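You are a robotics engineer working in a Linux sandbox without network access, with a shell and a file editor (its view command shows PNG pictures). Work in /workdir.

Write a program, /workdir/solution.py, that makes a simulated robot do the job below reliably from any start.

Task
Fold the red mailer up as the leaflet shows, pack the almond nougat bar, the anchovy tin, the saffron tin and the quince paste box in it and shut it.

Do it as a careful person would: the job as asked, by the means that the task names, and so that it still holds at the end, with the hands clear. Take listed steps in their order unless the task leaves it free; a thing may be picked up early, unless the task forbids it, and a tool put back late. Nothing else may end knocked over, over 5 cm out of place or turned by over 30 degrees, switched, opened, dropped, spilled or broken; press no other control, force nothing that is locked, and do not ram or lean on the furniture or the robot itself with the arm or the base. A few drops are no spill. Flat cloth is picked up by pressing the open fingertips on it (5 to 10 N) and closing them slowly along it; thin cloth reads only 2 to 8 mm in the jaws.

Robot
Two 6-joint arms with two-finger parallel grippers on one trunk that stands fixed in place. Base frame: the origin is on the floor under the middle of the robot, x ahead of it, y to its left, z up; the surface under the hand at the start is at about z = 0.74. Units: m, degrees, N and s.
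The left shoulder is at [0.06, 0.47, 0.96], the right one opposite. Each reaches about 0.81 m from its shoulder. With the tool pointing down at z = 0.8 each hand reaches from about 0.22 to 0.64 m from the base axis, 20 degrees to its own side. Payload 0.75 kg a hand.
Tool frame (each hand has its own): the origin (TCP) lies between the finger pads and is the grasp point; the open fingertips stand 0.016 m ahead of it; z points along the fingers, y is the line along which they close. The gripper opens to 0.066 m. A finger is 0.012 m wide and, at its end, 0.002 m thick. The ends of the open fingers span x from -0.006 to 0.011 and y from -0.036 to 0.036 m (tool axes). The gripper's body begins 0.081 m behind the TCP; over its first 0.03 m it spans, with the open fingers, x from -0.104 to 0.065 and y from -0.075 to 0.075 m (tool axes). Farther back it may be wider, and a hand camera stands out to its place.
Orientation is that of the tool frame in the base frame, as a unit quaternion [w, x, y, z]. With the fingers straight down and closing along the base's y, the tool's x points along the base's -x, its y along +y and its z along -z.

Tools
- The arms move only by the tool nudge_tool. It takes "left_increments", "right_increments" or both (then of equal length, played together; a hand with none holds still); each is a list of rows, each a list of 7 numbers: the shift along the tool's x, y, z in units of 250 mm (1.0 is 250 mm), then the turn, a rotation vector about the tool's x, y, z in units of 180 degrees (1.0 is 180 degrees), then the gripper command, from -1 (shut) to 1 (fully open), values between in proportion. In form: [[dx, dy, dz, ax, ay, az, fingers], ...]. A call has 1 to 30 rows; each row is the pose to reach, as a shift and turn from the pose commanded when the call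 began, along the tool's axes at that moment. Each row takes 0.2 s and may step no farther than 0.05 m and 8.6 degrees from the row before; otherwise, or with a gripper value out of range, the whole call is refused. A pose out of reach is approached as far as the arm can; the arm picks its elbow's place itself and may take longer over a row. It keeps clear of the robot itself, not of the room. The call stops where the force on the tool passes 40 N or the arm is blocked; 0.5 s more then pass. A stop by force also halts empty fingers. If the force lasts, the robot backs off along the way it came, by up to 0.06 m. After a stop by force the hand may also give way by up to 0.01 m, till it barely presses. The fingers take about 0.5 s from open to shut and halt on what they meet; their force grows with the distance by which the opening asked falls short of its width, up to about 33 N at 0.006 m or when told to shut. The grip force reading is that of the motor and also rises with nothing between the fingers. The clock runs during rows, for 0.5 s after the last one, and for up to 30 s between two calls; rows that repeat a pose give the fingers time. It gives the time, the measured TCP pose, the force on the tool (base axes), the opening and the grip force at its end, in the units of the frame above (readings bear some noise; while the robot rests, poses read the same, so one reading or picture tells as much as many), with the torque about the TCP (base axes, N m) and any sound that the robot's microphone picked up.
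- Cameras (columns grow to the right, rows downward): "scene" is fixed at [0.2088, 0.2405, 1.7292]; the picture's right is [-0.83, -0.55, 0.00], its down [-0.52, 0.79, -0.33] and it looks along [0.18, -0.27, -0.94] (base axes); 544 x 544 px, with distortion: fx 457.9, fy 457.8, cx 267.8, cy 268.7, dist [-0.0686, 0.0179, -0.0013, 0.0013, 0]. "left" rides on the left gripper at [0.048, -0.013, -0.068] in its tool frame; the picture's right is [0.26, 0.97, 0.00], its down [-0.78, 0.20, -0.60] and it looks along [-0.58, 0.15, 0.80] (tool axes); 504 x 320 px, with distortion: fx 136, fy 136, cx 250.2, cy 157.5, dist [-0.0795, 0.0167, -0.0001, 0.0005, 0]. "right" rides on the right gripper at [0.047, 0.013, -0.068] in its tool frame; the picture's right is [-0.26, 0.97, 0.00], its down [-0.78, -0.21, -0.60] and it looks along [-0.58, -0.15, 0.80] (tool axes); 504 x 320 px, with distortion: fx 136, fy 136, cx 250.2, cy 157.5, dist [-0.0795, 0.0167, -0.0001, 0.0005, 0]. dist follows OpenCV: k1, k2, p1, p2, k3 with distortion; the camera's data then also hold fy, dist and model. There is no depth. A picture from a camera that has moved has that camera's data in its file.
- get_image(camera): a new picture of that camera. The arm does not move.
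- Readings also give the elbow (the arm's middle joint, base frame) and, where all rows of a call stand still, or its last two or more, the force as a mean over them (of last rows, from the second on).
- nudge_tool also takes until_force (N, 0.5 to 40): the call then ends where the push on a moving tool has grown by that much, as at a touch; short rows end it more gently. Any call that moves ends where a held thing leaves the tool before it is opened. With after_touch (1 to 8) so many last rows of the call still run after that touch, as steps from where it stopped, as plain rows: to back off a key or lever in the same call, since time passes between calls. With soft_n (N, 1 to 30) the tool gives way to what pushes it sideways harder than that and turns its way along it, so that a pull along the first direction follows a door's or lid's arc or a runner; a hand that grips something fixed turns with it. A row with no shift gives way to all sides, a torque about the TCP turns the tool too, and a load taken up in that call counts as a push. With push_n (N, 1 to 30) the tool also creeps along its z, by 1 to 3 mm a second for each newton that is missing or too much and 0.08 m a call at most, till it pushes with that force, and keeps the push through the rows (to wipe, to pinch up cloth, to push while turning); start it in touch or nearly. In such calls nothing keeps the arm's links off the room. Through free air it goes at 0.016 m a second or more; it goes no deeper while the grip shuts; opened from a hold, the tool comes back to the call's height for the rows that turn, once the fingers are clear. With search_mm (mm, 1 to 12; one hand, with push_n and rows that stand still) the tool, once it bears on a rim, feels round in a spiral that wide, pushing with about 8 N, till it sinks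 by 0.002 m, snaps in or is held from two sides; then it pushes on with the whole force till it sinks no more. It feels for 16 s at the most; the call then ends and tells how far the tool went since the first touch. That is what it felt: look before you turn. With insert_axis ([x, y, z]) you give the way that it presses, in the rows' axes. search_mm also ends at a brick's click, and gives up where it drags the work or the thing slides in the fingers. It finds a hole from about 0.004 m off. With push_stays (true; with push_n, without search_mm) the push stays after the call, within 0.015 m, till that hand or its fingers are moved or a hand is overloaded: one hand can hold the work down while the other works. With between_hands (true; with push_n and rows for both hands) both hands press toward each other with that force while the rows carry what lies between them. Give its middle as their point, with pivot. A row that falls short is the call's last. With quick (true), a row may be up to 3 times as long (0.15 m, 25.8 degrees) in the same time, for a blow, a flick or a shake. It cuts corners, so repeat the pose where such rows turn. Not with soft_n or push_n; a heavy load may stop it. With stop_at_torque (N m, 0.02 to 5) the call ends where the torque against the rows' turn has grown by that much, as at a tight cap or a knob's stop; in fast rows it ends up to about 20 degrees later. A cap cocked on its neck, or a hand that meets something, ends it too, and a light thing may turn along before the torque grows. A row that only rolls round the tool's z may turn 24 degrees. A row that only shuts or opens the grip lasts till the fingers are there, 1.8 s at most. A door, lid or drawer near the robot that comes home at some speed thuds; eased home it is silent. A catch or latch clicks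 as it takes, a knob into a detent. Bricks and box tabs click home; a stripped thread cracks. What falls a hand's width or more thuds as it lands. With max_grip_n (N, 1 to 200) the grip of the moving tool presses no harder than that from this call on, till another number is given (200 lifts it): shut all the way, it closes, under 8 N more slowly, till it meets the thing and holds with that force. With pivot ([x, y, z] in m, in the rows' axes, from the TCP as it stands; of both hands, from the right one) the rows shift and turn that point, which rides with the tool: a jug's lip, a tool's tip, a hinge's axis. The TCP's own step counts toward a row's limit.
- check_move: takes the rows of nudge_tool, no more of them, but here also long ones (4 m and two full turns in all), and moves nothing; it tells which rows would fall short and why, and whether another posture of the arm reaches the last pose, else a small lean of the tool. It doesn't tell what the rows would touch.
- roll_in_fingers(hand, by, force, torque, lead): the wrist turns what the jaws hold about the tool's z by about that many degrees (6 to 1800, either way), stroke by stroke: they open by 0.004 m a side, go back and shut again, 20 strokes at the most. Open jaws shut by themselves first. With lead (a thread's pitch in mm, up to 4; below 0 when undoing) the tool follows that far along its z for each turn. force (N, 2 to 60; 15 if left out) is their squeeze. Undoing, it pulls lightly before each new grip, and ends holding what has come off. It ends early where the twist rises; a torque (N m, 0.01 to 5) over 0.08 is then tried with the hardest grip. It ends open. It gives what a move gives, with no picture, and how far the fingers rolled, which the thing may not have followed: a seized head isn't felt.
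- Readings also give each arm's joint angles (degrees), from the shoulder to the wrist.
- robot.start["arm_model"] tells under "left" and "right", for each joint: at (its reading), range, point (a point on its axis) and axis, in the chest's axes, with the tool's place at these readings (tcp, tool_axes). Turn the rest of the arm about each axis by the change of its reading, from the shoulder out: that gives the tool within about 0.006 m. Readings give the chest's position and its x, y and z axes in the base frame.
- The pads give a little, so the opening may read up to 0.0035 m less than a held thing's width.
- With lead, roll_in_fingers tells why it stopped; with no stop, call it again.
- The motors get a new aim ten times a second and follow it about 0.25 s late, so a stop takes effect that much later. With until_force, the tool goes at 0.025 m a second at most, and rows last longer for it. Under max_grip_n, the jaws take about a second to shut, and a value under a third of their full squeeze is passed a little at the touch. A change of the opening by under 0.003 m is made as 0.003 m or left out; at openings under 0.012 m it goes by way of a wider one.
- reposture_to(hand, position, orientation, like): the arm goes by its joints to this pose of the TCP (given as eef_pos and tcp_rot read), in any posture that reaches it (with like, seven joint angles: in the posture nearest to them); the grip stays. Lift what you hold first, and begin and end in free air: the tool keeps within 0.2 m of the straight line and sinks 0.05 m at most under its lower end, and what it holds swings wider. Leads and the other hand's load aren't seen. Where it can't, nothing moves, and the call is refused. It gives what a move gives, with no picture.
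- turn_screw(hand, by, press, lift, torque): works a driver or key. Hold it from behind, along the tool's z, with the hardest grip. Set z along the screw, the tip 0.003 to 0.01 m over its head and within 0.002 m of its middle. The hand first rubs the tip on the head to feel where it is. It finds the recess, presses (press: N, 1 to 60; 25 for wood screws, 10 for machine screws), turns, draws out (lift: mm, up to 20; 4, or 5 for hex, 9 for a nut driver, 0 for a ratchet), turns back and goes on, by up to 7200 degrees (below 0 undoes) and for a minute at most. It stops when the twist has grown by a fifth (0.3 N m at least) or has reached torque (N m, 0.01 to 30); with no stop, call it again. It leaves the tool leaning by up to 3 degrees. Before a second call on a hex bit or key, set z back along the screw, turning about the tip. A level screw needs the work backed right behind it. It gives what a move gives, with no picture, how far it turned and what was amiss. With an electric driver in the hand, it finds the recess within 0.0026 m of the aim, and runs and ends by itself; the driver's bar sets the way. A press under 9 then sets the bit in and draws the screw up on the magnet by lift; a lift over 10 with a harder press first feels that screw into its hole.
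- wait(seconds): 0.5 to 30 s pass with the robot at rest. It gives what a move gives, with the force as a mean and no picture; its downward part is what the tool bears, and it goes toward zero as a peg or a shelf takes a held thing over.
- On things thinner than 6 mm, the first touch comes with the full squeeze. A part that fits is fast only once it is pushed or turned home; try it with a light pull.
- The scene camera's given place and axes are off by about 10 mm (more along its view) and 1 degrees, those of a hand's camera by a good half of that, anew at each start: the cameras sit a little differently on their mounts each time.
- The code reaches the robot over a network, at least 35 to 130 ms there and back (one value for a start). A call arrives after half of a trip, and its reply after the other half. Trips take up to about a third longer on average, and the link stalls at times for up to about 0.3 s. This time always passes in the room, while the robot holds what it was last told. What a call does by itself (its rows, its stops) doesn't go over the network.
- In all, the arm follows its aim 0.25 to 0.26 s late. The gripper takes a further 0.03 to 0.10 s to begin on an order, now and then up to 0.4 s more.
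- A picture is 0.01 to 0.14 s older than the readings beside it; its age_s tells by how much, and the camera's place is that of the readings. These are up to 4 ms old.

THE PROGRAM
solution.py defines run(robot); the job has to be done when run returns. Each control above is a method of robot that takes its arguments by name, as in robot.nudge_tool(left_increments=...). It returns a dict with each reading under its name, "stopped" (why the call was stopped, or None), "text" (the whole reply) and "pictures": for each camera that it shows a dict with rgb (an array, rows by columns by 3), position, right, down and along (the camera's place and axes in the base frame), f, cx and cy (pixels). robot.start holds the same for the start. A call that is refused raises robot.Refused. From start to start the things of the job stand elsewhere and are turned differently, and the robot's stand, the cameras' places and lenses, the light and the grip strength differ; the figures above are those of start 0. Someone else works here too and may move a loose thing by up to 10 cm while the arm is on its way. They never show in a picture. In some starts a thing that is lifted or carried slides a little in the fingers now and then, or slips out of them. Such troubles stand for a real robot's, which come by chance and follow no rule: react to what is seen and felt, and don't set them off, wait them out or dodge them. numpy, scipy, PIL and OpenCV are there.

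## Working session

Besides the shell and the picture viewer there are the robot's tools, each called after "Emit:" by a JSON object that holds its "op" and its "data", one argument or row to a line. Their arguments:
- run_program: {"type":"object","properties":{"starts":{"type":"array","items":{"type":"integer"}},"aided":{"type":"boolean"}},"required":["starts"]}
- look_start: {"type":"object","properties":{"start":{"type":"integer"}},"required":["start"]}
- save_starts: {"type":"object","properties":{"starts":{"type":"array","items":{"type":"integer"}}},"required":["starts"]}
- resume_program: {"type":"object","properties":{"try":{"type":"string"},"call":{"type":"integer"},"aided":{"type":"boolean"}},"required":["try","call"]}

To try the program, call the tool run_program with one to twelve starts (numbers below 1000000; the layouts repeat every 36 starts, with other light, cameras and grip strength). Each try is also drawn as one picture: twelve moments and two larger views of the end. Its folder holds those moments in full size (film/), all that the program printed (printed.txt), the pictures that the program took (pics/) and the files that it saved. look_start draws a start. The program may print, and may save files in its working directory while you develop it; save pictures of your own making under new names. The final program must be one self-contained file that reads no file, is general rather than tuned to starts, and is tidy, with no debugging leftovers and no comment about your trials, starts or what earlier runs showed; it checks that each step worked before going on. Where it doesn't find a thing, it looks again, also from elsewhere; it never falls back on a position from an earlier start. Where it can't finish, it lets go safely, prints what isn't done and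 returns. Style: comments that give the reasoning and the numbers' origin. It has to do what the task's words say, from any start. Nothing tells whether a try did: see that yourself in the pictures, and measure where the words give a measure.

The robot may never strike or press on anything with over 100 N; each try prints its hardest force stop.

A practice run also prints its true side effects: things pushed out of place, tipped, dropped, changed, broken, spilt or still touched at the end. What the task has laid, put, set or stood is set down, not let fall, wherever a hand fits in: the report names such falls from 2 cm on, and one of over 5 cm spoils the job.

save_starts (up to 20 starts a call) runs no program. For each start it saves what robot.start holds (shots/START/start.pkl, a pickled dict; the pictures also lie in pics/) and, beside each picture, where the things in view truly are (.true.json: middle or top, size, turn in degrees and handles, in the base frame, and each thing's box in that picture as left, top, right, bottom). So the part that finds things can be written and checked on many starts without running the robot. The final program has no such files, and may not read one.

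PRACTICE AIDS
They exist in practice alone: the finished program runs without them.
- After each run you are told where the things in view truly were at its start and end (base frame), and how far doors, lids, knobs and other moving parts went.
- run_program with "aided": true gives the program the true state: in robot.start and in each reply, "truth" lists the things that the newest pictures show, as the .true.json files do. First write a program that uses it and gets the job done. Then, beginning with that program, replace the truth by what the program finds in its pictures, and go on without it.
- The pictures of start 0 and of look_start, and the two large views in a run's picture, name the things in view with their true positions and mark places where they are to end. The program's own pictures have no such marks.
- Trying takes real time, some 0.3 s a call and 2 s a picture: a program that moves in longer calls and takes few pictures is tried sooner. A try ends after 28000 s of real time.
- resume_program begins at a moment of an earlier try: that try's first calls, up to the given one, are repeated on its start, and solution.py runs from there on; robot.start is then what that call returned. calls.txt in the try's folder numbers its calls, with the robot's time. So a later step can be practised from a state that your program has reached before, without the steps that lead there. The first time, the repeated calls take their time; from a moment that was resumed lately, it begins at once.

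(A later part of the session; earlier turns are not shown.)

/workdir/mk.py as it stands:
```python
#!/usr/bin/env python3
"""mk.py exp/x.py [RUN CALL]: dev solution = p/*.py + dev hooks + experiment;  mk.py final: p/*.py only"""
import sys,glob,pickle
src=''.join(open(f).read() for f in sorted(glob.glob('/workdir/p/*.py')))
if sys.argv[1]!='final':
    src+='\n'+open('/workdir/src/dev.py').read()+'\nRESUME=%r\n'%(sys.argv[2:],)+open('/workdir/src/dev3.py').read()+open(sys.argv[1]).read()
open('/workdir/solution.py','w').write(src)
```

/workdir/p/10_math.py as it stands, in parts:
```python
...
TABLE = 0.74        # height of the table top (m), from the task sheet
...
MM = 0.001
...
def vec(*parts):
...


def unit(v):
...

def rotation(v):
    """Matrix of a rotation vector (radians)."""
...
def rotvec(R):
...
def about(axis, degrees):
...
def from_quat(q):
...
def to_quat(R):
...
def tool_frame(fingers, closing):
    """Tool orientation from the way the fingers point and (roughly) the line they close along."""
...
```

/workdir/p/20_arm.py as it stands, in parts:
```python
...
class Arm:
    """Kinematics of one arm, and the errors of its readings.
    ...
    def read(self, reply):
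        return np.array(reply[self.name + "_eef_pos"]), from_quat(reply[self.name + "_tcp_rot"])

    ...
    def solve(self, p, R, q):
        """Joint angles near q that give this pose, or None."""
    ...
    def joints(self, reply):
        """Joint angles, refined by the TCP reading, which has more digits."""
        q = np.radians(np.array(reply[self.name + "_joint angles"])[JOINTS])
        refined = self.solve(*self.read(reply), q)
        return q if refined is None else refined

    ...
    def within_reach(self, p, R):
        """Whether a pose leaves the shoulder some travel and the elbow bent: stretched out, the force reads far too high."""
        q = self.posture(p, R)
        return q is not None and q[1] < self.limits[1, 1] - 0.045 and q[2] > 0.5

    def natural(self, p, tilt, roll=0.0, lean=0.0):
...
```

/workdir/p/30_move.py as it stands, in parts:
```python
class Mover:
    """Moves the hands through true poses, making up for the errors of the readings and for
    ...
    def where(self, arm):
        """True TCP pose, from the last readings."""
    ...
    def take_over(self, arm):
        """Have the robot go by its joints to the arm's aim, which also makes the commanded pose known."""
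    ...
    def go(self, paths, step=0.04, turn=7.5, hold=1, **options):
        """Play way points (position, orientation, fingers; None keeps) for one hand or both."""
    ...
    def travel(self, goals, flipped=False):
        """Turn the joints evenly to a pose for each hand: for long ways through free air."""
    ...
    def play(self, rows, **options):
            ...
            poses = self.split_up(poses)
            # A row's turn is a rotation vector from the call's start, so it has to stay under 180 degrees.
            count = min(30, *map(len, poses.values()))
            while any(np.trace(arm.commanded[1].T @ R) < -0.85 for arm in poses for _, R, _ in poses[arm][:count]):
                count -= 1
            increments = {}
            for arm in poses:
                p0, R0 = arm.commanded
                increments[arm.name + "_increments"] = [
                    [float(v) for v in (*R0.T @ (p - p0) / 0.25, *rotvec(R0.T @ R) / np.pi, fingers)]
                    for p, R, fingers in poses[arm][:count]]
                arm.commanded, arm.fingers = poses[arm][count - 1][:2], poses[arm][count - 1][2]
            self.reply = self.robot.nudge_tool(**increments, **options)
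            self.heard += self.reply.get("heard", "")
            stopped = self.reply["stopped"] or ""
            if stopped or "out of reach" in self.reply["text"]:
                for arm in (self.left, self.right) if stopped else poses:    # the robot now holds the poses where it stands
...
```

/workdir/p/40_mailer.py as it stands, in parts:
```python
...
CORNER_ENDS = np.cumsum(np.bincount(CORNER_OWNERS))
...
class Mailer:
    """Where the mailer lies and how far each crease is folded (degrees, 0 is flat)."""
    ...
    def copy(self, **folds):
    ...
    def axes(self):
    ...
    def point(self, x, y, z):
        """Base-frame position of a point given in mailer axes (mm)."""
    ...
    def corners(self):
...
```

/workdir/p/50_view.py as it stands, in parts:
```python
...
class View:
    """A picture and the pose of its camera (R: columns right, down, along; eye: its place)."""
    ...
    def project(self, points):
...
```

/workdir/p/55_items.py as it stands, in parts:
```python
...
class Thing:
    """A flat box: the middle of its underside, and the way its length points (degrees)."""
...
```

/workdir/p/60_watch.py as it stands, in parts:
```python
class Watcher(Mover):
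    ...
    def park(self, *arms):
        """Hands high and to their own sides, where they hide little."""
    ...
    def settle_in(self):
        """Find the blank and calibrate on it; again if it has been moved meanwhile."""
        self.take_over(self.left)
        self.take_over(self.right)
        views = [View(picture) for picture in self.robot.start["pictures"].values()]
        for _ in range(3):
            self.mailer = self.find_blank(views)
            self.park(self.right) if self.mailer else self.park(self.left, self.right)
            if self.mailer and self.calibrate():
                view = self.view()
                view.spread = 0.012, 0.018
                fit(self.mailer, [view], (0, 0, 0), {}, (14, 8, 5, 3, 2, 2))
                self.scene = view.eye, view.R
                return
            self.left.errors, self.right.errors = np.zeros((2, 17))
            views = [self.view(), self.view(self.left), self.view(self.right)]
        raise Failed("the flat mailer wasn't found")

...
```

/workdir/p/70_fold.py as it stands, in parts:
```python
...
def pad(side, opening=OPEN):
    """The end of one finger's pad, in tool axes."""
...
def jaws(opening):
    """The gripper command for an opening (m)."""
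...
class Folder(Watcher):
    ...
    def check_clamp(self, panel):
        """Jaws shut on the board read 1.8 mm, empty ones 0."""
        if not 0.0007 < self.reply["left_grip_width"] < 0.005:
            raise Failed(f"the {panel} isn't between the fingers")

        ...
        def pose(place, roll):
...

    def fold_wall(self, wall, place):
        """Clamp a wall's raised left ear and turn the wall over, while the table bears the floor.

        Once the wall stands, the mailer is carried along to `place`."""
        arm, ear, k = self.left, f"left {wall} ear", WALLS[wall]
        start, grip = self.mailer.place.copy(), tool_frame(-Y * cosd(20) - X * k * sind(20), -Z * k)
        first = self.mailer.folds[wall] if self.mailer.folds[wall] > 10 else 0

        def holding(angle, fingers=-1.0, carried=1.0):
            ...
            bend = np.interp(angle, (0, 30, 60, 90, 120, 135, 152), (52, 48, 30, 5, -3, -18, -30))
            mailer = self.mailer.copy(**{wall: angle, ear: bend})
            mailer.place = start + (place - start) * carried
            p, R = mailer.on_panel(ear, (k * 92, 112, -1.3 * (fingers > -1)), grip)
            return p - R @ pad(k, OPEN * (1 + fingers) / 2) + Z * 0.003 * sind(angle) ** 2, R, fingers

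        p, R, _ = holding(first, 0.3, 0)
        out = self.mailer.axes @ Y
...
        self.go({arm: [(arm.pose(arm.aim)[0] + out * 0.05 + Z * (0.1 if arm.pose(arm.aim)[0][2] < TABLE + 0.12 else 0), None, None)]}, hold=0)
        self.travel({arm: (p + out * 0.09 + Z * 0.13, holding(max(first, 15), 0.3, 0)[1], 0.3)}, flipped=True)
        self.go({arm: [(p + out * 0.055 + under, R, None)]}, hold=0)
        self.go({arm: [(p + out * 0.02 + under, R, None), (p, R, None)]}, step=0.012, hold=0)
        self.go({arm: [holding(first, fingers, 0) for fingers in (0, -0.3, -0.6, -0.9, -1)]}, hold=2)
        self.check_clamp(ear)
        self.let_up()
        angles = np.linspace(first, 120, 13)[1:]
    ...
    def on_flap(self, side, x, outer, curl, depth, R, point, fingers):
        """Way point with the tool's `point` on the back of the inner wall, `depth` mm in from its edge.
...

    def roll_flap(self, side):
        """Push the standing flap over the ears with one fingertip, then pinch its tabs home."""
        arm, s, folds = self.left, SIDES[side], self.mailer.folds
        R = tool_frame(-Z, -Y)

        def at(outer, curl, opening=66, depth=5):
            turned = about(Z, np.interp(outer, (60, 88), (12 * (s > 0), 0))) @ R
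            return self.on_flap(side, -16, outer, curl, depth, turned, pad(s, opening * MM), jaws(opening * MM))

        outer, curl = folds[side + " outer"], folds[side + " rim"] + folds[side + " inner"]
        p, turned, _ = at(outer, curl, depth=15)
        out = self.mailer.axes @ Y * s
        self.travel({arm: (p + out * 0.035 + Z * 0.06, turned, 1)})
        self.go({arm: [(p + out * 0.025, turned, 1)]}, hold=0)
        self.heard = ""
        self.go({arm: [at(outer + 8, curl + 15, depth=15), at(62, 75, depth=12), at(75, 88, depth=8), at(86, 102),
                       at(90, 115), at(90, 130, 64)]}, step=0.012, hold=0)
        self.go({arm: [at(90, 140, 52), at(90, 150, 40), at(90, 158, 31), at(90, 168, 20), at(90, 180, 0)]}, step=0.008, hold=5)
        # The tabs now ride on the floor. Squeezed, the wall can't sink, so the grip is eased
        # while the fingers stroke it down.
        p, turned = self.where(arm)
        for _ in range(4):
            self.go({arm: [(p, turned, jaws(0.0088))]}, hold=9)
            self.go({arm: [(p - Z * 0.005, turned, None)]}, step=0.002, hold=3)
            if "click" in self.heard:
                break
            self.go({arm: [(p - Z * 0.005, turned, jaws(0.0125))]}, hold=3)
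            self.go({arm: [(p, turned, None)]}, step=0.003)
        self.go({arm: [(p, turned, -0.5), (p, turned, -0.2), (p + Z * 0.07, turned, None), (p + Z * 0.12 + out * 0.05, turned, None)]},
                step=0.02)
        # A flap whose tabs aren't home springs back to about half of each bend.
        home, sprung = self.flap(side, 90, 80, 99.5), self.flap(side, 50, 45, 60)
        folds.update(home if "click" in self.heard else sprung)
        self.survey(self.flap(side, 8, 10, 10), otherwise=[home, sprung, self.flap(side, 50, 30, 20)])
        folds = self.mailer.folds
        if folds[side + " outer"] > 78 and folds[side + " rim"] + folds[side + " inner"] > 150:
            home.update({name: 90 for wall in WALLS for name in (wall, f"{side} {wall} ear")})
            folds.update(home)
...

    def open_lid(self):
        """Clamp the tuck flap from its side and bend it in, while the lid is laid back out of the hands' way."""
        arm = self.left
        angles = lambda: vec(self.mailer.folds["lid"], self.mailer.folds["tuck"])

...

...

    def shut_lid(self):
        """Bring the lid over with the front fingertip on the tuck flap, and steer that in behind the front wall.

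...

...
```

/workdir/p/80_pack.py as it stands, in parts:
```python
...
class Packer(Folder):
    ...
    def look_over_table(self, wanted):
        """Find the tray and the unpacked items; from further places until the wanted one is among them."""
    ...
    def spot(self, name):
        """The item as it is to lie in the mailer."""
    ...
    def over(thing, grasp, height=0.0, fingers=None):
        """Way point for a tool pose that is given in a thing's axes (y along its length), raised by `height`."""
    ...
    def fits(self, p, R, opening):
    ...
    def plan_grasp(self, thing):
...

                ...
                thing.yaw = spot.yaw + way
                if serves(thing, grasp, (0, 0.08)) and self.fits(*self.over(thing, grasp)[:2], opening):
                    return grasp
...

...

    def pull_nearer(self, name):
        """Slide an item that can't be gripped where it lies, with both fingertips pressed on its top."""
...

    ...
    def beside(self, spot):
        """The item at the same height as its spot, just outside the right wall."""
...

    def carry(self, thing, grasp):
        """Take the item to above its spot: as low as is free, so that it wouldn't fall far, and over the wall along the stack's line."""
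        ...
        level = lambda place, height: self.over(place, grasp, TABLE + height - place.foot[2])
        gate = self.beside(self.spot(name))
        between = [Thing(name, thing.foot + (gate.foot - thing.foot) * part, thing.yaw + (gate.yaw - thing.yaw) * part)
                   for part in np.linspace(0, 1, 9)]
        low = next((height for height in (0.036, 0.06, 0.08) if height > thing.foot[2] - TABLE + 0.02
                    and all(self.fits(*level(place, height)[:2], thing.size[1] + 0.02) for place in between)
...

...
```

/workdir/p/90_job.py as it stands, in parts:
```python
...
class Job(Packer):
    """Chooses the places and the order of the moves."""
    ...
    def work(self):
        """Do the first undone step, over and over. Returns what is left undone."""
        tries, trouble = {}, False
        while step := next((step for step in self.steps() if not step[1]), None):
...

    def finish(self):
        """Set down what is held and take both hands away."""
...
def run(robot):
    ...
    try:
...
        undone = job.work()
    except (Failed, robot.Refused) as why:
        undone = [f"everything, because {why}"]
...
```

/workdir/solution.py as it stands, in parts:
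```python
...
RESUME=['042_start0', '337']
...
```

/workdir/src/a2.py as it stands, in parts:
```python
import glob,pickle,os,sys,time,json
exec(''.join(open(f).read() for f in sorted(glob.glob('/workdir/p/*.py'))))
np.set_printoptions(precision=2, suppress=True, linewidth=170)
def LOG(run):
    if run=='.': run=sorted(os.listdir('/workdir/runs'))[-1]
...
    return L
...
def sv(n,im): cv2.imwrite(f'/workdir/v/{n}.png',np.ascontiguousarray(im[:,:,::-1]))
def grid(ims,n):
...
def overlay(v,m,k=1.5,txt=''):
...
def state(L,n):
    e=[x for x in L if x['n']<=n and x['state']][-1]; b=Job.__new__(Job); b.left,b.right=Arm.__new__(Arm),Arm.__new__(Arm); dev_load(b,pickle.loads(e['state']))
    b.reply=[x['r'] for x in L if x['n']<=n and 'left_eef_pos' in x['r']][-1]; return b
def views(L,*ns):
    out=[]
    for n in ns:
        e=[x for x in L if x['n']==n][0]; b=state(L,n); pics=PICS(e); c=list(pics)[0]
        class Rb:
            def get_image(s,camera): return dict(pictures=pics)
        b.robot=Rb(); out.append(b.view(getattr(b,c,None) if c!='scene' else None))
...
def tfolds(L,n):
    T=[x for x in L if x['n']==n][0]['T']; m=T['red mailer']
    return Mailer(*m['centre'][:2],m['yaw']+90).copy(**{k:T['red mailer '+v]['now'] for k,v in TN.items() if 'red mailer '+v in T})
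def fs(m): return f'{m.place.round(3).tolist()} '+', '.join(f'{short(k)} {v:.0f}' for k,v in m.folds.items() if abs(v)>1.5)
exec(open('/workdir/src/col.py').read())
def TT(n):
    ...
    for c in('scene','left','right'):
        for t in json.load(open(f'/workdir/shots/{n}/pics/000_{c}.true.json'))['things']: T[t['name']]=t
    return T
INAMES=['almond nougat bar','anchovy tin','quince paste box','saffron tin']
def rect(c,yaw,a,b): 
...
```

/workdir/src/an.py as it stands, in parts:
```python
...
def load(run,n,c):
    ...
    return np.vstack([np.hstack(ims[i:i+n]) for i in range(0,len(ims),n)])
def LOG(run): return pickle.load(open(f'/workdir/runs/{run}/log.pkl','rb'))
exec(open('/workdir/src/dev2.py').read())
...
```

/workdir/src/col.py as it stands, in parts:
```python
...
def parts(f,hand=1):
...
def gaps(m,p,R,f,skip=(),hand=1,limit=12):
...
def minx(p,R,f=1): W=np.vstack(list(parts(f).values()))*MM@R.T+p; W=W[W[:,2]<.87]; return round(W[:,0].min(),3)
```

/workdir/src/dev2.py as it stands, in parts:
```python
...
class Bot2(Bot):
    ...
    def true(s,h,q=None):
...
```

```bash
cd /workdir && cat > src/dev.py <<'E'
import pickle, time, os, sys, traceback
np.set_printoptions(precision=4, suppress=True, linewidth=160)
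DEVOUT=[None]
def say(*a):
    if DEVOUT[0] is None: DEVOUT[0]=open('dev.txt','w')
    print(*a,file=DEVOUT[0],flush=True)
class Spy:
    """logs every call; keeps the newest truth"""
    def __init__(s,robot):
        s.r=robot; s.start=robot.start; s.Refused=robot.Refused; s.log=[]; s.T={}; s.n=0; s.owner=None; s.seen={}; s.f=open('pics.bin','wb'); s.t=0
        s.note(robot.start,'start',{})
    def note(s,r,kind,kw):
        for t in r.get('truth') or []: s.T[t['name']]=t; s.seen[t['name']]=s.n
        s.t=r.get('time',s.t); at=None
        if r.get('pictures') and kind in('start','get_image'):
            at=s.f.tell(); pickle.dump({c:{**p,'rgb':cv2.imencode('.png',p['rgb'])[1]} for c,p in r['pictures'].items()},s.f); s.f.flush()
        s.log.append(dict(n=s.n,kind=kind,kw={k:v for k,v in kw.items() if 'incr' not in k},r={k:v for k,v in r.items() if k not in('pictures','truth')},T=dict(s.T),at=at,state=None))
    def snap(s,key='state'):
        if s.owner is not None:
            try: s.log[-1][key]=pickle.dumps(s.owner.dev_state())
            except Exception as e: say('snap',e)
    def __getattr__(s,k):
        f=getattr(s.r,k)
        def g(**kw):
            (k=='get_image') and s.snap(); r=f(**kw); s.n+=1; s.note(r,k,kw)
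            if r.get('stopped'): say('  STOP',s.n,r['stopped'][:90])
            elif 'out of reach' in r.get('text',''): say('  REACH',s.n,[(a,b) for a,b in r.items() if 'reach' in a])
            odd={a:b for a,b in r.items() if not a.startswith(('left','right','chest')) and a not in('stopped','text','time','truth','pictures') and a not in s.start}
            if odd and k!='get_image': say('  NOTE',s.n,str(odd)[:120])
            return r
        return g
E
cat > src/dev3.py <<'E'
def dev_state(b):
    st={k:v for k,v in b.__dict__.items() if k not in('robot','reply','left','right','mailer','views','things')}
    st['dev_reply']={k:v for k,v in b.reply.items() if k not in('pictures','truth')}
    return dict(st=st,left=b.left.__dict__,right=b.right.__dict__,mailer=b.mailer.__dict__ if b.mailer else None,things={k:v.__dict__ for k,v in b.things.items()})
def dev_load(b,d):
    b.__dict__.update(d['st']); b.left.__dict__.update(d['left']); b.right.__dict__.update(d['right']); b.things={}
    if d['mailer']: b.mailer=Mailer(0,0,0); b.mailer.__dict__.update(d['mailer'])
    for k,v in d.get('things',{}).items(): b.things[k]=Thing.__new__(Thing); b.things[k].__dict__.update(v)
TN={'front':'front wall','back':'back wall','lid':'lid','tuck':'tuck flap'}
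for sd in('left','right'):
    for k,v in(('front ear','front ear'),('back ear','back ear'),('wing','lid wing'),('outer','outer wall'),('rim','wall top'),('inner','inner wall')): TN[f'{sd} {k}']=f'{sd} {v}'
short=lambda n:''.join(w[0] for w in n.split()).upper() if ' ' in n else n
def truth(b,tag='',since=None):
    spy=b.robot; m=spy.T.get('red mailer'); since=spy.n-3 if since is None else since; out=[]; last=spy.__dict__.setdefault('last',{})
    for k,n in TN.items():
        t=spy.T.get('red mailer '+n); e=b.mailer.folds[k]
        if t and spy.seen['red mailer '+n]>=since and (abs(t['now']-last.get(k,0))>1.5 or abs(e-t['now'])>6):
            out.append(f"{short(k)} {t['now']:.0f}/{e:.0f}"); last[k]=t['now']
    if m:
        d=b.mailer.place-vec(*m['centre'][:2],m['yaw']+90)
        say(f"  #{spy.n} {tag} box {m['centre'][0]:.3f} {m['centre'][1]:.3f} {(m['yaw']+90+270)%360-270:.0f}{' TILT %d'%m['tilt'] if m['tilt'] else ''} err {d[0]*1e3:.0f} {d[1]*1e3:.0f} {(d[2]+90)%180-90:.0f} ag {b.agreement:.2f}",', '.join(out))
def tip(b,arm,pt,tag=''):
    m=b.mailer; p,R=b.where(arm); p2,R2=arm.pose(arm.aim); o=m.point(0,0,0)
    say(f'  #{b.robot.n} {tag} at',(m.axes.T@(p+R@pt-o)/MM).round(1),'aim',(m.axes.T@(p2+R2@pt-o)/MM).round(1),'F',np.round(b.reply[arm.name+'_wrist_force']))
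def peek(b,*cams):
    n=b.robot.n
    for c in cams: b.robot.get_image(camera=c)
    truth(b,'peek',n+1)
def ang(b,n): return b.robot.T['red mailer '+TN[n]]['now']
def _snapping(f):
    def g(b,*a,**k):
        b.robot.snap(); return f(b,*a,**k)
    return g
Mover.go=_snapping(Mover.go); Mover.travel=_snapping(Mover.travel)
SPY=[None]; DEPTH=[0]
def _traced(cls,name,top):
    f=getattr(cls,name)
    def g(b,*a,**k):
        top_=top and DEPTH[0]==0
        if top_: b.robot.snap('step')
        say(f"{'#' if top_ else ' >'}{b.robot.n} {name}",*[x.__name__ if callable(x) else x.round(3).tolist() if isinstance(x,np.ndarray) else x for x in a if isinstance(x,(str,np.ndarray)) or callable(x)],f't={b.robot.t:.0f}' if top_ else '')
        DEPTH[0]+=1
        try: return f(b,*a,**k)
        except Exception as e:
            if DEPTH[0]==1: say('  FAILED',b.robot.n,repr(e)[:150],[f'{x.name}:{x.lineno}' for x in traceback.extract_tb(sys.exc_info()[2]) if x.name!='g'])
            raise
        finally: DEPTH[0]-=1
    g.__name__=name; setattr(cls,name,g)
for _n in('raise_wall','fold_in','lock_side','at_packing_place','recover','settle_in','look_over_table','finish'): _traced(Job,_n,True)
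for _n in('drag','lift_ear','fold_wall','lift_flap','raise_flap','roll_flap','pull_nearer','put_back'): _traced(Job,_n,False)
def _look(f):
    def g(b,*a,**k):
        n=b.robot.n
        try: return f(b,*a,**k)
        finally: truth(b,sys._getframe(1).f_code.co_name,n+1)
    return g
Job.look=_look(Job.look)
def _search(f):
    def g(name,*a,**k):
        r=f(name,*a,**k); t=SPY[0].T.get('black treats tray' if name=='tray' else name)
        say(f"  #{SPY[0].n} {name.split()[0]} {r.score:.2f} at {r.foot[0]:.3f} {r.foot[1]:.3f} {r.yaw:.0f}",'err',*((r.foot[:2]-t['centre'][:2])*1e3).round().astype(int) if t else '',f"{(r.yaw-t['yaw']-90*(name=='tray')+90)%180-90:.0f} z {t['foot_top_z']} tilt {t['tilt']}" if t else '')
        return r
    return g
search_plane=_search(search_plane)
def _errs(f):
    def g(b,seen):
        r=f(b,seen); b.dev_misfit=(len(seen),round(r,2)); return r
    return g
Job.fit_errors=_errs(Job.fit_errors)
def whole(b):
    try:
        if not RESUME:
            b.settle_in(); say('  calibrated',getattr(b,'dev_misfit',None)); truth(b); b.look_over_table('tray')
        undone=b.work()
    except (Failed,b.robot.Refused) as why: undone=[f'everything, because {why}']
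    b.finish(); print('Not done:',undone[:1]) if undone else print('done'); say('RESULT',undone[:1],'t',b.robot.t)
def run(robot):
    spy=SPY[0]=Spy(robot); t0=time.time(); b=Job.__new__(Job) if RESUME else Job(spy); spy.owner=b; Job.dev_state=dev_state
    if RESUME:
        b.robot,b.reply,b.left,b.right=spy,spy.start,Arm.__new__(Arm),Arm.__new__(Arm)
        L=pickle.load(open(f'/workdir/runs/{RESUME[0]}/log.pkl','rb')); e=[x for x in L if x['n']==int(RESUME[1])][0]
        dev_load(b,pickle.loads(e.get('step') or e['state'])); spy.n=e['n']; spy.T={**e['T'],**spy.T}; spy.seen={k:0 for k in spy.T}; spy.log[0]['n']=spy.n
        if 'left_eef_pos' not in b.reply: b.reply=b.dev_reply
    try: main(b)
    except SystemExit: pass
    except Exception: print("FAIL",[(f.name,f.lineno) for f in traceback.extract_tb(sys.exc_info()[2]) if f.name!="g"][1:],repr(sys.exc_info()[1])[:200])
    finally:
        spy.snap(); pickle.dump(spy.log,open('log.pkl','wb')); say('real',round(time.time()-t0),'cpu',round(time.process_time()))
E
cat > exp/all.py <<'E'
main=whole
E
python3 - <<'E'
import re
s=open('/workdir/p/90_job.py').read()
s=s.replace('''        self.settle_in()
        self.look_over_table("tray")
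        tries, trouble''','''        tries, trouble''')
s=s.replace('''    try:
        undone = job.work()''','''    try:
        job.settle_in()
        job.look_over_table("tray")
        undone = job.work()''')
open('/workdir/p/90_job.py','w').write(s)
s=open('/workdir/p/70_fold.py').read()
s=s.replace("under = 0.005 * (out * 0.0 + R[:, 1] * k if first else -Z)","under = 0.005 * (R[:, 1] * k if first else -Z)")
open('/workdir/p/70_fold.py','w').write(s)
s=open('/workdir/src/a2.py').read()
s=s.replace('''    return pickle.load(open(f'/workdir/runs/{run}/log.pkl','rb'))''','''    if not os.path.isdir('/workdir/runs/'+run): run=[r for r in sorted(os.listdir('/workdir/runs')) if r.startswith(run.split('_')[0]) and ('_' not in run or r.endswith('start'+run.split('_')[1]))][0]
    L=pickle.load(open(f'/workdir/runs/{run}/log.pkl','rb'))
    for e in L: e['run']=run
    return L
def PICS(e):
    if 'pics' in e: return e['pics']
    if e['at'] is None: return {}
    f=open(f"/workdir/runs/{e['run']}/pics.bin",'rb'); f.seek(e['at'])
    return {c:{**p,'rgb':cv2.imdecode(p['rgb'],1)} for c,p in pickle.load(f).items()}''')
s=s.replace("; exec('HULL='+open('/workdir/src/dev3.py').read().split('HULL=')[1])","")
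s=s.replace("c=list(e['pics'])[0]","pics=PICS(e); c=list(pics)[0]").replace("dict(pictures=e['pics'])","dict(pictures=pics)")
open('/workdir/src/a2.py','w').write(s)
E
cat > pv.py <<'E'
#!/usr/bin/env python3
"""pv.py RUN[_START] [-o] calls... [RUN2_START calls...] -> v/a.png; -o overlays the model of the next state"""
exec(open('/workdir/src/a2.py').read())
ims=[]; ov='-o' in sys.argv; L=None
for i,a in enumerate(x for x in sys.argv[1:] if x!='-o'):
    if i==0 or '_' in a: L=LOG(a); tag=a; continue
    e=[x for x in L if x['n']==int(a)][0]
    for c,p in PICS(e).items():
        im=p['rgb'].copy(); v=View(p)
        if ov:
            v=views(L,e['n'])[0]; nxt=[x['n'] for x in L if x['n']>=e['n'] and x['state']]; k=e['n']
            while k+1<=L[-1]['n'] and [x for x in L if x['n']==k+1][0]['kind']=='get_image': k+=1
            im=overlay(v,state(L,k).mailer,1)
        if c=='scene':
            m=e['T'].get('red mailer'); u=v.project(np.array(m['centre'])+vec(0.03,0,.03)) if m else vec(272,272)
            x=int(np.clip(u[0]-126,0,544-252)); y=int(np.clip(u[1]-80,0,544-160)); im=cv2.resize(im[y:y+160,x:x+252],None,fx=2,fy=2,interpolation=cv2.INTER_CUBIC)
        cv2.putText(im,f"{tag} {e['n']} {c}",(4,16),0,0.55,(255,255,0),2); ims.append(im)
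sv('a',grid(ims,3 if len(ims) not in(2,4) else 2) if len(ims)>1 else ims[0])
E
cat > dry.py <<'E'
#!/usr/bin/env python3
"""dry.py [-g|-w] START...: run the p/*.py program on a kinematic stand-in (catches reach errors and typos); -g prints all clearances, -w only the worrying ones"""
import sys,pickle,json,os,glob,types,numpy as np
S=types.ModuleType('S'); src=''.join(open(f).read() for f in sorted(glob.glob('/workdir/p/*.py'))); open('/tmp/drysol.py','w').write(src); exec(compile(src,'/tmp/drysol.py','exec'),S.__dict__)
W='-w' in sys.argv; G='-g' in sys.argv or W; args=[a for a in sys.argv[1:] if a[0]!='-']
S.pickle=pickle; S.short=lambda n:''.join(w[0] for w in n.split()).upper() if ' ' in n else n
exec(open('/workdir/src/col.py').read(),S.__dict__)
TRAYS=pickle.load(open('/workdir/src/trays.pkl','rb'))
class Fake:
    class Refused(Exception): pass
    def __init__(s,n):
        s.start=pickle.load(open(f'/workdir/shots/{n}/start.pkl','rb')); s.T=T={}; s.n=n
        for c in('scene','left','right'):
            for t in json.load(open(f'/workdir/shots/{n}/pics/000_{c}.true.json'))['things']: T[t['name']]=t
        s.things={k:S.Thing(k,S.vec(*v[:2],.744 if k!='tray' else .74),v[2],1.) for k,v in TRAYS[n].items()}
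        s.r=dict(s.start); s.r['stopped']=None; s.r['text']=''; s.r['heard']='click'; s.A={h:S.Arm(s.start,h) for h in('left','right')}; s.t=0; s.worst={}; s.calls=0; s.pics=0
    def put(s,h,p,R,q=None,f=1):
        a=s.A[h]; q=a.solve(p,R,a.aim if q is None else q); a.aim=q; a.commanded=(p,R); a.fingers=f
        s.r=dict(s.r); s.r[h+'_eef_pos']=list(p); s.r[h+'_tcp_rot']=S.to_quat(R); s.r[h+'_joint angles']=list(np.insert(np.degrees(q),2,0)); s.r['time']=s.t
        if G and p[2]<1.05 and s.b.mailer:
            for w in S.gaps(s.b.mailer,p,R,f,hand=1 if h=='left' else -1,limit=5).split():
                k,v=w.split(':'); s.worst[k]=min(s.worst.get(k,99),int(v))
            if p[2]<.86 and S.minx(p,R,f)<.215: s.worst['minx']=min(s.worst.get('minx',9),S.minx(p,R,f))
            if abs(q[4])<.12: s.worst['J5']=min(s.worst.get('J5',99),round(abs(np.degrees(q[4]))))
            if q[2]<.47: s.worst['J3']=min(s.worst.get('J3',99),round(np.degrees(q[2])))
            o=s.A['left' if h=='right' else 'right']; P=lambda p,R,f,k:np.vstack(list(S.parts(f,k).values()))[::7]*S.MM@R.T+p
            if np.linalg.norm(o.commanded[0]-p)<.35:
                from scipy.spatial import cKDTree
                d=cKDTree(P(p,R,f,1 if h=='left' else -1)).query(P(*o.commanded,o.fingers,1 if h!='left' else -1))[0].min()*1e3
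                if d<25: s.worst['hands']=min(s.worst.get('hands',99),round(d))
    def tell(s,h):
        fr=sys._getframe(); names=[]; trav=False
        while fr: 
            if fr.f_code.co_filename.endswith('drysol.py'):
                trav|=fr.f_code.co_name=='travel'
                if fr.f_code.co_name not in('g','go','play','run','main','travel','take_over','<lambda>','work'): names.append(f'{fr.f_code.co_name}:{fr.f_lineno}')
            fr=fr.f_back
        w={k:v for k,v in s.worst.items() if not(k[0]=='f' and 'table' in k and not trav)}
        if W and not trav: w={k:v for k,v in w.items() if k[:2] not in('f+','f-') and (k in('minx','J5','J3','hands') or v<-1)}
        if G and (w or not W): print(' ','T' if trav else ' ',names[:2][::-1],h,np.degrees(s.A[h.strip('*')].aim).round().astype(int).tolist(),' '.join(f'{k}:{v}' for k,v in w.items()))
        s.worst={}
    def nudge_tool(s,**k):
        s.calls+=1
        for h in s.A:
            rows=k.get(h+'_increments')
            if rows:
                p,R=s.A[h].commanded; assert len(rows)<=30
                for r in rows: r=np.array(r); s.put(h,p+R@r[:3]*.25,R@S.rotation(r[3:6]*np.pi),f=r[6])
                n=len(rows); s.r[h+'_grip_width']=max(.002,.033*(r[6]+1)); s.tell(h)
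        s.t+=.2*n+.6; return s.r
    def reposture_to(s,hand,position,orientation,like=None):
        s.t+=2; s.calls+=1; s.put(hand,np.array(position),S.from_quat(orientation),np.radians(like)[S.JOINTS],s.A[hand].fingers); s.tell('*'+hand); return s.r
    def get_image(s,camera): s.pics+=1; return dict(pictures={camera:s.start['pictures'][camera]})
    def wait(s,seconds): s.t+=seconds; return s.r
def search(name,views,middle,half,taken=()):
    t=f.things[name]
    return S.Thing(name,t.foot if half>.1 else middle,t.yaw if np.linalg.norm(t.foot-middle)<.12 or half>.1 else 85,1.)
S.search_plane=search; S.refine=lambda t,v:t; S.Job.check_grip=lambda b,t:None
S.Job.view=lambda b,arm=None:setattr(f,'pics',f.pics+1)
def look(b,arms,*a,**k): b.agreement=1; f.pics+=len(arms)
S.Job.look=look
def traced(name):
    g=getattr(S.Job,name)
    def h(b,*a,**k):
        if name in('drag','pull_nearer'): f.extra.append(name+str(a[-1].round(2).tolist() if name=='drag' else a[0][:3]))
        if '-g' in sys.argv: print(name,a)
        return g(b,*a,**k)
    setattr(S.Job,name,h)
for k in('drag','pull_nearer','crease','fold_wall','roll_flap','pack','open_lid','shut_lid','recover'): traced(k)
os.chdir('/tmp')
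for n in args:
    f=Fake(int(n)); m=f.T['red mailer']; f.extra=[]
    S.Job.settle_in=lambda b:(setattr(f,'b',b),setattr(b,"mailer",S.Mailer(*m["centre"][:2],m["yaw"]+90)),b.park(b.left,b.right))
    print('start',n,m['centre'][:2],m['yaw']+90,end=' '); S.run(f); print('   t',round(f.t),'calls',f.calls,'pics',f.pics,*f.extra)
E
python3 - <<'E'
exec(open('/workdir/src/a2.py').read())
out={}
for n in range(36):
    T=TT(n); d={}
    have=[k for k in INAMES if k in T]
    loc={'almond nougat bar':(0,98,0),'anchovy tin':(0,20,0),'quince paste box':(42,-80,90),'saffron tin':(-42,-80,90)}
    if 'black treats tray' in T: c,a=T['black treats tray']['centre'],T['black treats tray']['yaw']
    else: c=a=None
    for k in have: d[k]=(*T[k]['centre'][:2],T[k]['yaw'])
    if len(have)<4 or c is None: print(n,have,c,a)
    if c is not None: d['tray']=(*c[:2],a+90)
    out[n]=d
pickle.dump(out,open('/tmp/trays0.pkl','wb'))
for n in(15,18,22): print(out[n])
E
```

```text
15 ['almond nougat bar', 'anchovy tin', 'quince paste box', 'saffron tin'] None None
18 ['almond nougat bar', 'anchovy tin', 'quince paste box', 'saffron tin'] None None
22 ['almond nougat bar', 'anchovy tin', 'quince paste box', 'saffron tin'] None None
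{'almond nougat bar': (0.639, -0.173, -60.0), 'anchovy tin': (0.572, -0.212, -60.0), 'quince paste box': (0.507, -0.299, 30.0), 'saffron tin': (0.465, -0.227, 30.0)}
{'almond nougat bar': (0.518, -0.035, -46.0), 'anchovy tin': (0.461, -0.089, -46.0), 'quince paste box': (0.418, -0.189, 44.0), 'saffron tin': (0.36, -0.128, 44.0)}
{'almond nougat bar': (0.531, -0.132, -90.0), 'anchovy tin': (0.453, -0.132, -90.0), 'quince paste box': (0.353, -0.175, 0.0), 'saffron tin': (0.353, -0.091, 0.0)}
```

```bash
cd /workdir && python3 - <<'E'
exec(open('/workdir/src/a2.py').read())
out=pickle.load(open('/tmp/trays0.pkl','rb'))
for n in(15,18,22):
    a,b=vec(*out[n]['almond nougat bar'][:2]),vec(*out[n]['anchovy tin'][:2]); u=unit(a-b); c=b-u*.02
    out[n]['tray']=(*c,np.degrees(np.arctan2(u[1],u[0])))
pickle.dump(out,open('/workdir/src/trays.pkl','wb'))
E
time python3 dry.py 0 1 2 3 4 5 2>&1 | tail -60
```

```text
start 0 [0.35, 0.148] 10.0 The mailer is folded, packed and shut.
   t 740 calls 294 pics 82 drag[0.42, 0.1, -182.0] drag[0.36, 0.06, -5.0]
start 1 [0.35, 0.197] -10.0 The mailer is folded, packed and shut.
   t 740 calls 293 pics 82 drag[0.42, 0.1, -182.0] drag[0.36, 0.07, -5.0]
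start 2 [0.304, 0.177] -8.0 The mailer is folded, packed and shut.
   t 737 calls 294 pics 82 drag[0.42, 0.1, -182.0] drag[0.36, 0.06, -5.0]
start 3 [0.293, 0.052] 10.0 The mailer is folded, packed and shut.
   t 745 calls 294 pics 82 drag[0.42, 0.1, -182.0] drag[0.36, 0.06, -5.0]
start 4 [0.296, 0.181] 8.0 The mailer is folded, packed and shut.
   t 743 calls 292 pics 82 drag[0.42, 0.1, -182.0] drag[0.36, 0.14, -5.0]
start 5 [0.344, 0.061] 10.0 The mailer is folded, packed and shut.
   t 745 calls 294 pics 82 drag[0.42, 0.1, -182.0] drag[0.36, 0.06, -5.0]
real	0m23.402s
user	0m23.229s
sys	0m0.122s
```

```bash
cd /workdir && (python3 dry.py $(seq 6 20) > /tmp/d1.txt 2>&1 & python3 dry.py $(seq 21 35) > /tmp/d2.txt 2>&1; wait); cat /tmp/d1.txt /tmp/d2.txt | sed 's/The mailer is folded, packed and shut./OK/; s/drag\[0.42, 0.1, -182.0\]//' | paste -sd' ' | sed 's/start /\n/g' | cut -c1-260
```

```text
6 [0.29, 0.251] 10.0 locking the left side: the left hand can't reach [0.404 0.499 0.904] locking the left side: the left hand can't reach [0.404 0.499 0.904] locking the left side: the left hand can't reach [0.404 0.499 0.904] Not done: locking the left side;
7 [0.253, 0.152] -1.0 OK    t 762 calls 303 pics 85 drag[0.31, 0.15, 0.0]  drag[0.36, 0.06, -5.0] 
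8 [0.314, 0.217] -2.0 OK    t 741 calls 293 pics 82  drag[0.36, 0.1, -5.0] 
9 [0.349, 0.161] -12.0 OK    t 740 calls 293 pics 82  drag[0.36, 0.09, -5.0] 
10 [0.341, 0.226] 5.0 locking the left side: the left hand can't reach [0.404 0.475 0.904] locking the left side: the left hand can't reach [0.404 0.475 0.904] locking the left side: the left hand can't reach [0.404 0.475 0.904] Not done: locking the left side
11 [0.299, 0.164] 7.0 OK    t 741 calls 294 pics 82  drag[0.36, 0.06, -5.0] 
12 [0.252, 0.15] 2.0 OK    t 757 calls 303 pics 85 drag[0.31, 0.15, 0.0]  drag[0.36, 0.06, -5.0] 
13 [0.406, 0.235] 8.0 OK    t 746 calls 291 pics 82 drag[0.42, 0.12, -182.0] drag[0.36, 0.15, -5.0] 
14 [0.292, 0.162] -12.0 OK    t 737 calls 294 pics 82  drag[0.36, 0.06, -5.0] 
15 [0.398, 0.219] -5.0 OK    t 755 calls 299 pics 84  drag[0.36, 0.06, -5.0] pull_neareralm 
16 [0.344, 0.172] 15.0 OK    t 743 calls 294 pics 82  drag[0.36, 0.08, -5.0] 
17 [0.345, 0.259] -1.0 OK    t 741 calls 293 pics 82  drag[0.36, 0.06, -5.0] 
18 [0.303, 0.322] 2.0 locking the left side: the left hand can't reach [0.404 0.522 0.904] locking the left side: the left hand can't reach [0.404 0.522 0.904] locking the left side: the left hand can't reach [0.404 0.522 0.904] Not done: locking the left side
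19 [0.347, 0.118] -4.0 OK    t 741 calls 294 pics 82  drag[0.36, 0.06, -5.0] 
20 [0.342, 0.151] 15.0 OK    t 743 calls 294 pics 82  drag[0.36, 0.06, -5.0] 
21 [0.29, 0.141] -13.0 OK    t 740 calls 294 pics 82  drag[0.36, 0.09, -5.0] 
22 [0.302, 0.229] -7.0 packing the quince paste box: the right hand can't reach [ 0.337 -0.071  0.797] packing the quince paste box: the right hand can't reach [ 0.337 -0.071  0.797] packing the quince paste box: the right hand can't reach [ 0.337 -0.071  0.79
23 [0.304, 0.226] -1.0 OK    t 741 calls 293 pics 82  drag[0.36, 0.06, -5.0] 
24 [0.247, 0.242] 10.0 OK    t 761 calls 302 pics 85 drag[0.31, 0.24, 0.0]  drag[0.36, 0.06, -5.0] 
25 [0.262, 0.141] 4.0 OK    t 763 calls 304 pics 85 drag[0.31, 0.14, 0.0]  drag[0.36, 0.06, -5.0] 
26 [0.303, 0.205] -3.0 OK    t 738 calls 293 pics 82  drag[0.36, 0.08, -5.0] 
27 [0.251, 0.144] 12.0 OK    t 766 calls 304 pics 85 drag[0.31, 0.14, 0.0]  drag[0.36, 0.06, -5.0] 
28 [0.361, 0.202] -3.0 OK    t 740 calls 293 pics 82  drag[0.36, 0.09, -5.0] 
29 [0.297, 0.303] -12.0 locking the left side: the left hand can't reach [0.404 0.494 0.904] locking the left side: the left hand can't reach [0.404 0.494 0.904] locking the left side: the left hand can't reach [0.404 0.494 0.904] Not done: locking the left si
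30 [0.359, 0.191] 6.0 OK    t 760 calls 298 pics 84 drag[0.42, 0.12, -182.0] drag[0.36, 0.15, -5.0] pull_neareralm 
31 [0.41, 0.284] 1.0 locking the left side: the left hand can't reach [0.404 0.48  0.904] locking the left side: the left hand can't reach [0.404 0.48  0.904] locking the left side: the left hand can't reach [0.404 0.48  0.904] Not done: locking the left side;
32 [0.405, 0.19] 9.0 OK    t 744 calls 294 pics 82  drag[0.36, 0.09, -5.0] 
33 [0.3, 0.201] 1.0 OK    t 743 calls 291 pics 82 drag[0.42, 0.11, -182.0] drag[0.36, 0.13, -5.0] 
34 [0.302, 0.18] 9.0 OK    t 741 calls 293 pics 82  drag[0.36, 0.12, -5.0] 
35 [0.391, 0.304] 1.0 OK    t 746 calls 291 pics 82  drag[0.36, 0.13, -5.0]
```

```bash
cd /workdir && time python3 dry.py -w 0 2>&1 | cut -c1-220
```

```text
start 0 [0.35, 0.148] 10.0     ['bring_to:1570', 'drag:1065'] left [32, 34, 92, 2, 53, 2] d405/LW:-31 d405/lid:-52 d405/tuck:-53 rail/lid:-18 rail/LW:-32 wrist/lid:-22 wrist/tuck:-20 wrist/LW:-13
    ['bring_to:1570', 'drag:1065'] left [42, 54, 53, 1, 73, -50] rail/lid:-77 rail/LW:-26 wrist/lid:-51 wrist/tuck:-51 wrist/LW:-5 d405/lid:-25 d405/tuck:-25 cube/lid:-14 d405/RW:-11 wrist/RW:-24 rail/RW:-60
    ['hold_down:1028', 'press:1002'] right [47, 49, 68, 22, 50, 125] rail/LW:-10
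    ['drag:1042', 'let_up:1034'] right [47, 46, 67, 22, 51, 126] rail/LW:-8
    ['bring_to:1570', 'drag:1065'] left [36, 29, 100, 2, 48, 43] rail/RW:-59 cube/RW:-13 cube/lid:-13
    ['bring_to:1570', 'drag:1065'] left [60, 35, 90, -2, 53, 146] rail/RW:-65 cube/lid:-25 cube/RW:-14 wrist/RW:-41 wrist/lid:-49 wrist/tuck:-49 rail/lid:-81 d405/lid:-18 d405/tuck:-18 d405/RW:-20
    ['bring_to:1570', 'drag:1065'] left [61, 35, 89, -2, 53, 147] rail/lid:-18
    ['at_packing_place:1608', 'open_lid:1284'] left [54, 43, 82, -66, 38, 8] rail/tuck:-41 wrist/tuck:-55 d405/tuck:-34 rail/lid:-40 cube/lid:-3 wrist/lid:-31 d405/lid:-33 d405/RW:-4
    ['at_packing_place:1608', 'open_lid:1286'] left [43, 9, 104, -33, 41, -32] rail/lid:-32 rail/tuck:-40 wrist/lid:-9 wrist/tuck:-50 d405/tuck:-31
    ['at_packing_place:1608', 'pack:1493'] right [61, 60, 28, 5, 78, -25] hands:24
    ['shut_lid:1319', 'let_up:1035'] right [52, 13, 100, 18, 48, 136] hands:19
The mailer is folded, packed and shut.
   t 740 calls 294 pics 82 drag[0.42, 0.1, -182.0] drag[0.36, 0.06, -5.0]
real	0m59.076s
user	0m58.477s
sys	0m0.123s
```

```bash
cd /workdir && python3 - <<'E'
s=open('/workdir/p/70_fold.py').read()
old=s[s.index("        R = tool_frame(-Z, -Y)\n\n        def at(outer, curl, opening=66"):s.index('        self.heard = ""\n        self.go({arm: [at(outer + 8')]
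new='''        R, out = tool_frame(-Z, -Y), self.mailer.axes @ Y * s

        def at(outer, curl, opening=66, depth=5, off=np.zeros(3)):
            pose = lambda turn: self.on_flap(side, -16, outer, curl, depth, about(Z, turn) @ R, pad(s, opening * MM), jaws(opening * MM))
            # On the first side the wrist is near the end of its roll; the hand is turned to stay 14 degrees short of it.
            ahead = self.mailer.axes.T @ (pose(0)[0] + off - arm.shoulder)
            p, turned, fingers = pose(max(0, np.degrees(np.arctan2(ahead[1], ahead[0])) + 14) if s > 0 else 0)
            return p + off, turned, fingers

        outer, curl = folds[side + " outer"], folds[side + " rim"] + folds[side + " inner"]
        self.travel({arm: at(outer, curl, depth=15, off=out * 0.035 + Z * 0.06)})
        self.go({arm: [at(outer, curl, depth=15, off=out * 0.025)]}, hold=0)
'''
s=s.replace(old,new)
s=s.replace('''(p + Z * 0.07, turned, None), (p + Z * 0.12 + out * 0.05, turned, None)]},
                step=0.02)''','''(p + Z * 0.07, turned, None), (p + Z * 0.12 - out * 0.0, turned, None)]},
                step=0.02)''') if 0 else s
s=s.replace('''(p + Z * 0.12 + out * 0.05, turned, None)]},''','''at(90, 180, 26, off=Z * 0.12 + out * 0.05)]},''')
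open('/workdir/p/70_fold.py','w').write(s)
s=open('/workdir/p/20_arm.py').read()
s=s.replace('''"""Whether a pose leaves the shoulder some travel and the elbow bent: stretched out, the force reads far too high."""''','''"""Whether a pose leaves shoulder and wrist some travel and the elbow bent: stretched out, the force reads far too high."""''')
s=s.replace("q[2] > 0.5\n","q[2] > 0.5 and abs(q[5]) < 2.9\n")
open('/workdir/p/20_arm.py','w').write(s)
s=open('/workdir/p/80_pack.py').read()
s=s.replace('''                if serves(thing, grasp, (0, 0.08)) and self.fits(*self.over(thing, grasp)[:2], opening):''','''                if (serves(thing, grasp, (0, 0.08)) and self.fits(*self.over(thing, grasp)[:2], opening)
                        and all(serves(place, grasp, (0.04,)) for place in self.on_the_way(thing))):''')
s=s.replace('''    def carry(self, thing, grasp):''','''    def on_the_way(self, thing):
        """The item at places between where it lies and the right wall."""
        gate = self.beside(self.spot(thing.name))
        return [Thing(thing.name, thing.foot + (gate.foot - thing.foot) * part, thing.yaw + (gate.yaw - thing.yaw) * part)
                for part in np.linspace(0, 1, 9)]

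    def carry(self, thing, grasp):''')
s=s.replace('''        gate = self.beside(self.spot(name))
        between = [Thing(name, thing.foot + (gate.foot - thing.foot) * part, thing.yaw + (gate.yaw - thing.yaw) * part)
                   for part in np.linspace(0, 1, 9)]
''','''        gate, between = self.beside(self.spot(name)), self.on_the_way(thing)
''')
open('/workdir/p/80_pack.py','w').write(s)
s=open('/workdir/dry.py').read()
s=s.replace("        if G and (w or","        if W and (sys._getframe(2).f_code.co_name=='play') and any('drag' in x or 'open_lid' in x or 'let_up' in x or 'press' in x for x in names[:2]) and not trav: w={k:v for k,v in w.items() if '/' not in k or 'table' in k}\n        if G and (w or")
open('/workdir/dry.py','w').write(s)
E
(python3 dry.py -w 6 22 18 > /tmp/d1.txt 2>&1 & python3 dry.py -w 29 15 7 > /tmp/d2.txt 2>&1; wait); cat /tmp/d1.txt /tmp/d2.txt | cut -c1-200
```

```text
start 6 [0.29, 0.251] 10.0 Not done: packing the anchovy tin; packing the quince paste box; packing the saffron tin; packing the almond nougat bar; shutting the lid
   t 677 calls 260 pics 66 drag[0.42, 0.18, -182.0] drag[0.36, 0.2, -5.0] pull_neareranc pull_neareranc pull_neareranc pull_neareranc pull_neareranc pull_neareranc
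start 22 [0.302, 0.229] -7.0     ['raise_wall:1587', 'hold_down:1025'] right [67, 48, 65, 2, 61, -17] minx:0.212
    ['hold_down:1028', 'press:1001'] right [67, 52, 61, 2, 61, -17] minx:0.2
    ['hold_down:1028', 'press:1002'] right [67, 55, 63, 2, 60, -17] minx:0.195
    ['fold_wall:1138', 'let_up:1034'] right [67, 52, 63, 2, 61, -17] minx:0.194
    ['fold_wall:1138', 'let_up:1035'] right [66, 41, 58, 1, 75, -17] minx:0.21
packing the quince paste box: the right hand can't reach [ 0.337 -0.071  0.797]
packing the quince paste box: the right hand can't reach [ 0.337 -0.071  0.797]
packing the quince paste box: the right hand can't reach [ 0.337 -0.071  0.797]
Not done: packing the quince paste box; packing the saffron tin; packing the almond nougat bar; shutting the lid
   t 717 calls 276 pics 78 drag[0.42, 0.12, -182.0] drag[0.36, 0.14, -5.0]
start 18 [0.303, 0.322] 2.0 Not done: packing the anchovy tin; packing the quince paste box; packing the saffron tin; packing the almond nougat bar; shutting the lid
   t 676 calls 260 pics 66 drag[0.42, 0.2, -182.0] drag[0.36, 0.24, -5.0] pull_neareranc pull_neareranc pull_neareranc pull_neareranc pull_neareranc pull_neareranc
start 29 [0.297, 0.303] -12.0   T ['raise_wall:1587', 'hold_down:1024'] right [71, 46, 60, 2, 57, -9] minx:0.192
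    ['raise_wall:1587', 'hold_down:1025'] right [71, 54, 53, 2, 56, -8] minx:0.185
    ['hold_down:1028', 'press:1001'] right [71, 59, 47, 2, 57, -8] minx:0.173
    ['hold_down:1028', 'press:1002'] right [71, 63, 50, 2, 57, -8] minx:0.168
    ['fold_wall:1138', 'let_up:1034'] right [71, 59, 50, 2, 58, -8] minx:0.168
    ['fold_wall:1138', 'let_up:1035'] right [71, 46, 50, 2, 69, -7] minx:0.169
    ['lock_side:1608', 'roll_flap:1252'] left [17, 24, 119, 0, 35, -167] rail/LI:-2
Not done: packing the anchovy tin; packing the quince paste box; packing the saffron tin; packing the almond nougat bar; shutting the lid
   t 682 calls 260 pics 66 drag[0.42, 0.18, -182.0] drag[0.36, 0.2, -5.0] pull_neareranc pull_neareranc pull_neareranc pull_neareranc pull_neareranc pull_neareranc
start 15 [0.398, 0.219] -5.0     ['at_packing_place:1614', 'pack:1495'] right [61, 60, 28, 5, 78, -25] hands:24
    ['shut_lid:1320', 'let_up:1035'] right [52, 13, 100, 18, 48, 136] hands:19
The mailer is folded, packed and shut.
   t 756 calls 299 pics 84 drag[0.42, 0.1, -182.0] drag[0.36, 0.06, -5.0] pull_neareralm
start 7 [0.253, 0.152] -1.0     ['bring_to:1576', 'drag:1061'] left [59, 20, 114, 0, 45, -32] minx:0.189
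    ['drag:1067', 'press:1001'] left [59, 26, 115, 0, 39, -32] minx:0.178
    ['drag:1067', 'press:1002'] left [59, 28, 115, 0, 37, -32] minx:0.176
    ['bring_to:1576', 'drag:1068'] left [52, 32, 107, 0, 41, -38] minx:0.176
  T ['pack:1483', 'approach:1430'] right [56, 1, 134, 8, 38, -42] minx:0.167
    ['pack:1483', 'approach:1433'] right [56, 10, 137, 10, 27, -45] minx:0.14
    ['at_packing_place:1614', 'pack:1484'] right [56, 16, 137, 13, 21, -48] minx:0.14
    ['at_packing_place:1614', 'pack:1485'] right [56, 16, 137, 13, 21, -48] minx:0.14
    ['pack:1488', 'carry:1521'] right [56, 9, 136, 10, 27, -44] minx:0.142
    ['pack:1488', 'carry:1522'] right [49, 21, 103, 6, 47, -39] minx:0.212
    ['shut_lid:1320', 'let_up:1035'] right [53, 13, 99, 18, 48, 137] hands:19
The mailer is folded, packed and shut.
   t 762 calls 303 pics 85 drag[0.31, 0.15, 0.0] drag[0.42, 0.1, -182.0] drag[0.36, 0.06, -5.0]
```

```bash
cd /workdir && cat > exp/probe.py <<'E'
def main(b):
    b.take_over(b.left); b.take_over(b.right); b.park(b.left,b.right); out=[]
    for arm in (b.right,b.left):
      for y in ((-.35,-.2,-.05,.08) if arm is b.right else (.35,.2,.05)):
        for z in (0.0,0.04,0.08):
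          for nm,R in [('roll%d'%r,about(Z,r)@tool_frame(-Z,Y)) for r in (0,90,-90,135)]+[('tilt',tool_frame(vec(0,-np.sign(arm.shoulder[1]),-1.5),X))]:
            xs=np.arange(.32,.12,-.008); p0,R0=arm.commanded
            rows=[[float(v) for v in (*R0.T@(vec(x,y,TABLE+.016+z)-p0)/.25,*rotvec(R0.T@R)/np.pi,1.)] for x in xs]
            try: r=b.robot.r.check_move(**{arm.name+'_increments':rows})
            except Exception as e: r={'text':repr(e)}
            out.append((arm.name,y,z,nm,R,xs,{k:v for k,v in r.items() if k not in('pictures','truth')}))
    pickle.dump(out,open('probe.pkl','wb')); print(out[0][-1]['text'][:600])
E
python3 mk.py exp/probe.py; python3 - <<'E'
exec(open('/workdir/src/a2.py').read())
TR=pickle.load(open('/workdir/src/trays.pkl','rb'))
im=np.full((1020,1530,3),255,np.uint8)
for i,n in enumerate((6,18,29,31,10,22,7,4,13,30,35,8)):
    o=vec(i%4*380+300,i//4*340+310); P=lambda p:(o+vec(-p[1],-p[0])*430-vec(120,-20)).round().astype(np.int32)
    for k,v in TR[n].items():
        cv2.polylines(im,[np.array([P(p) for p in rect(v,v[2],SIZES[k][0]*MM,SIZES[k][1]*MM)])],True,(0,0,0) if k=='tray' else (0,0,255),1)
    m=TT(n)['red mailer']; M=Mailer(*m['centre'][:2],m['yaw']+90)
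    for c in np.split(M.corners(),CORNER_ENDS[:-1]): cv2.polylines(im,[np.array([P(p) for p in c])],True,(255,150,150),1)
    for y in np.arange(-.4,.41,.1): cv2.line(im,P((.19,y)),P((.2,y)),(0,150,0)); 
    cv2.line(im,P((.195,-.4)),P((.195,.4)),(0,150,0)); cv2.circle(im,P((.195,0)),3,(0,150,0)); cv2.ellipse(im,P((.06,-.47)),(int(.59*430),)*2,0,180,270,(0,200,200)); cv2.putText(im,str(n),P((.7,.3)),0,.6,(0,0,0),2)
sv('a',im)
E
```

```text
(no output)
```

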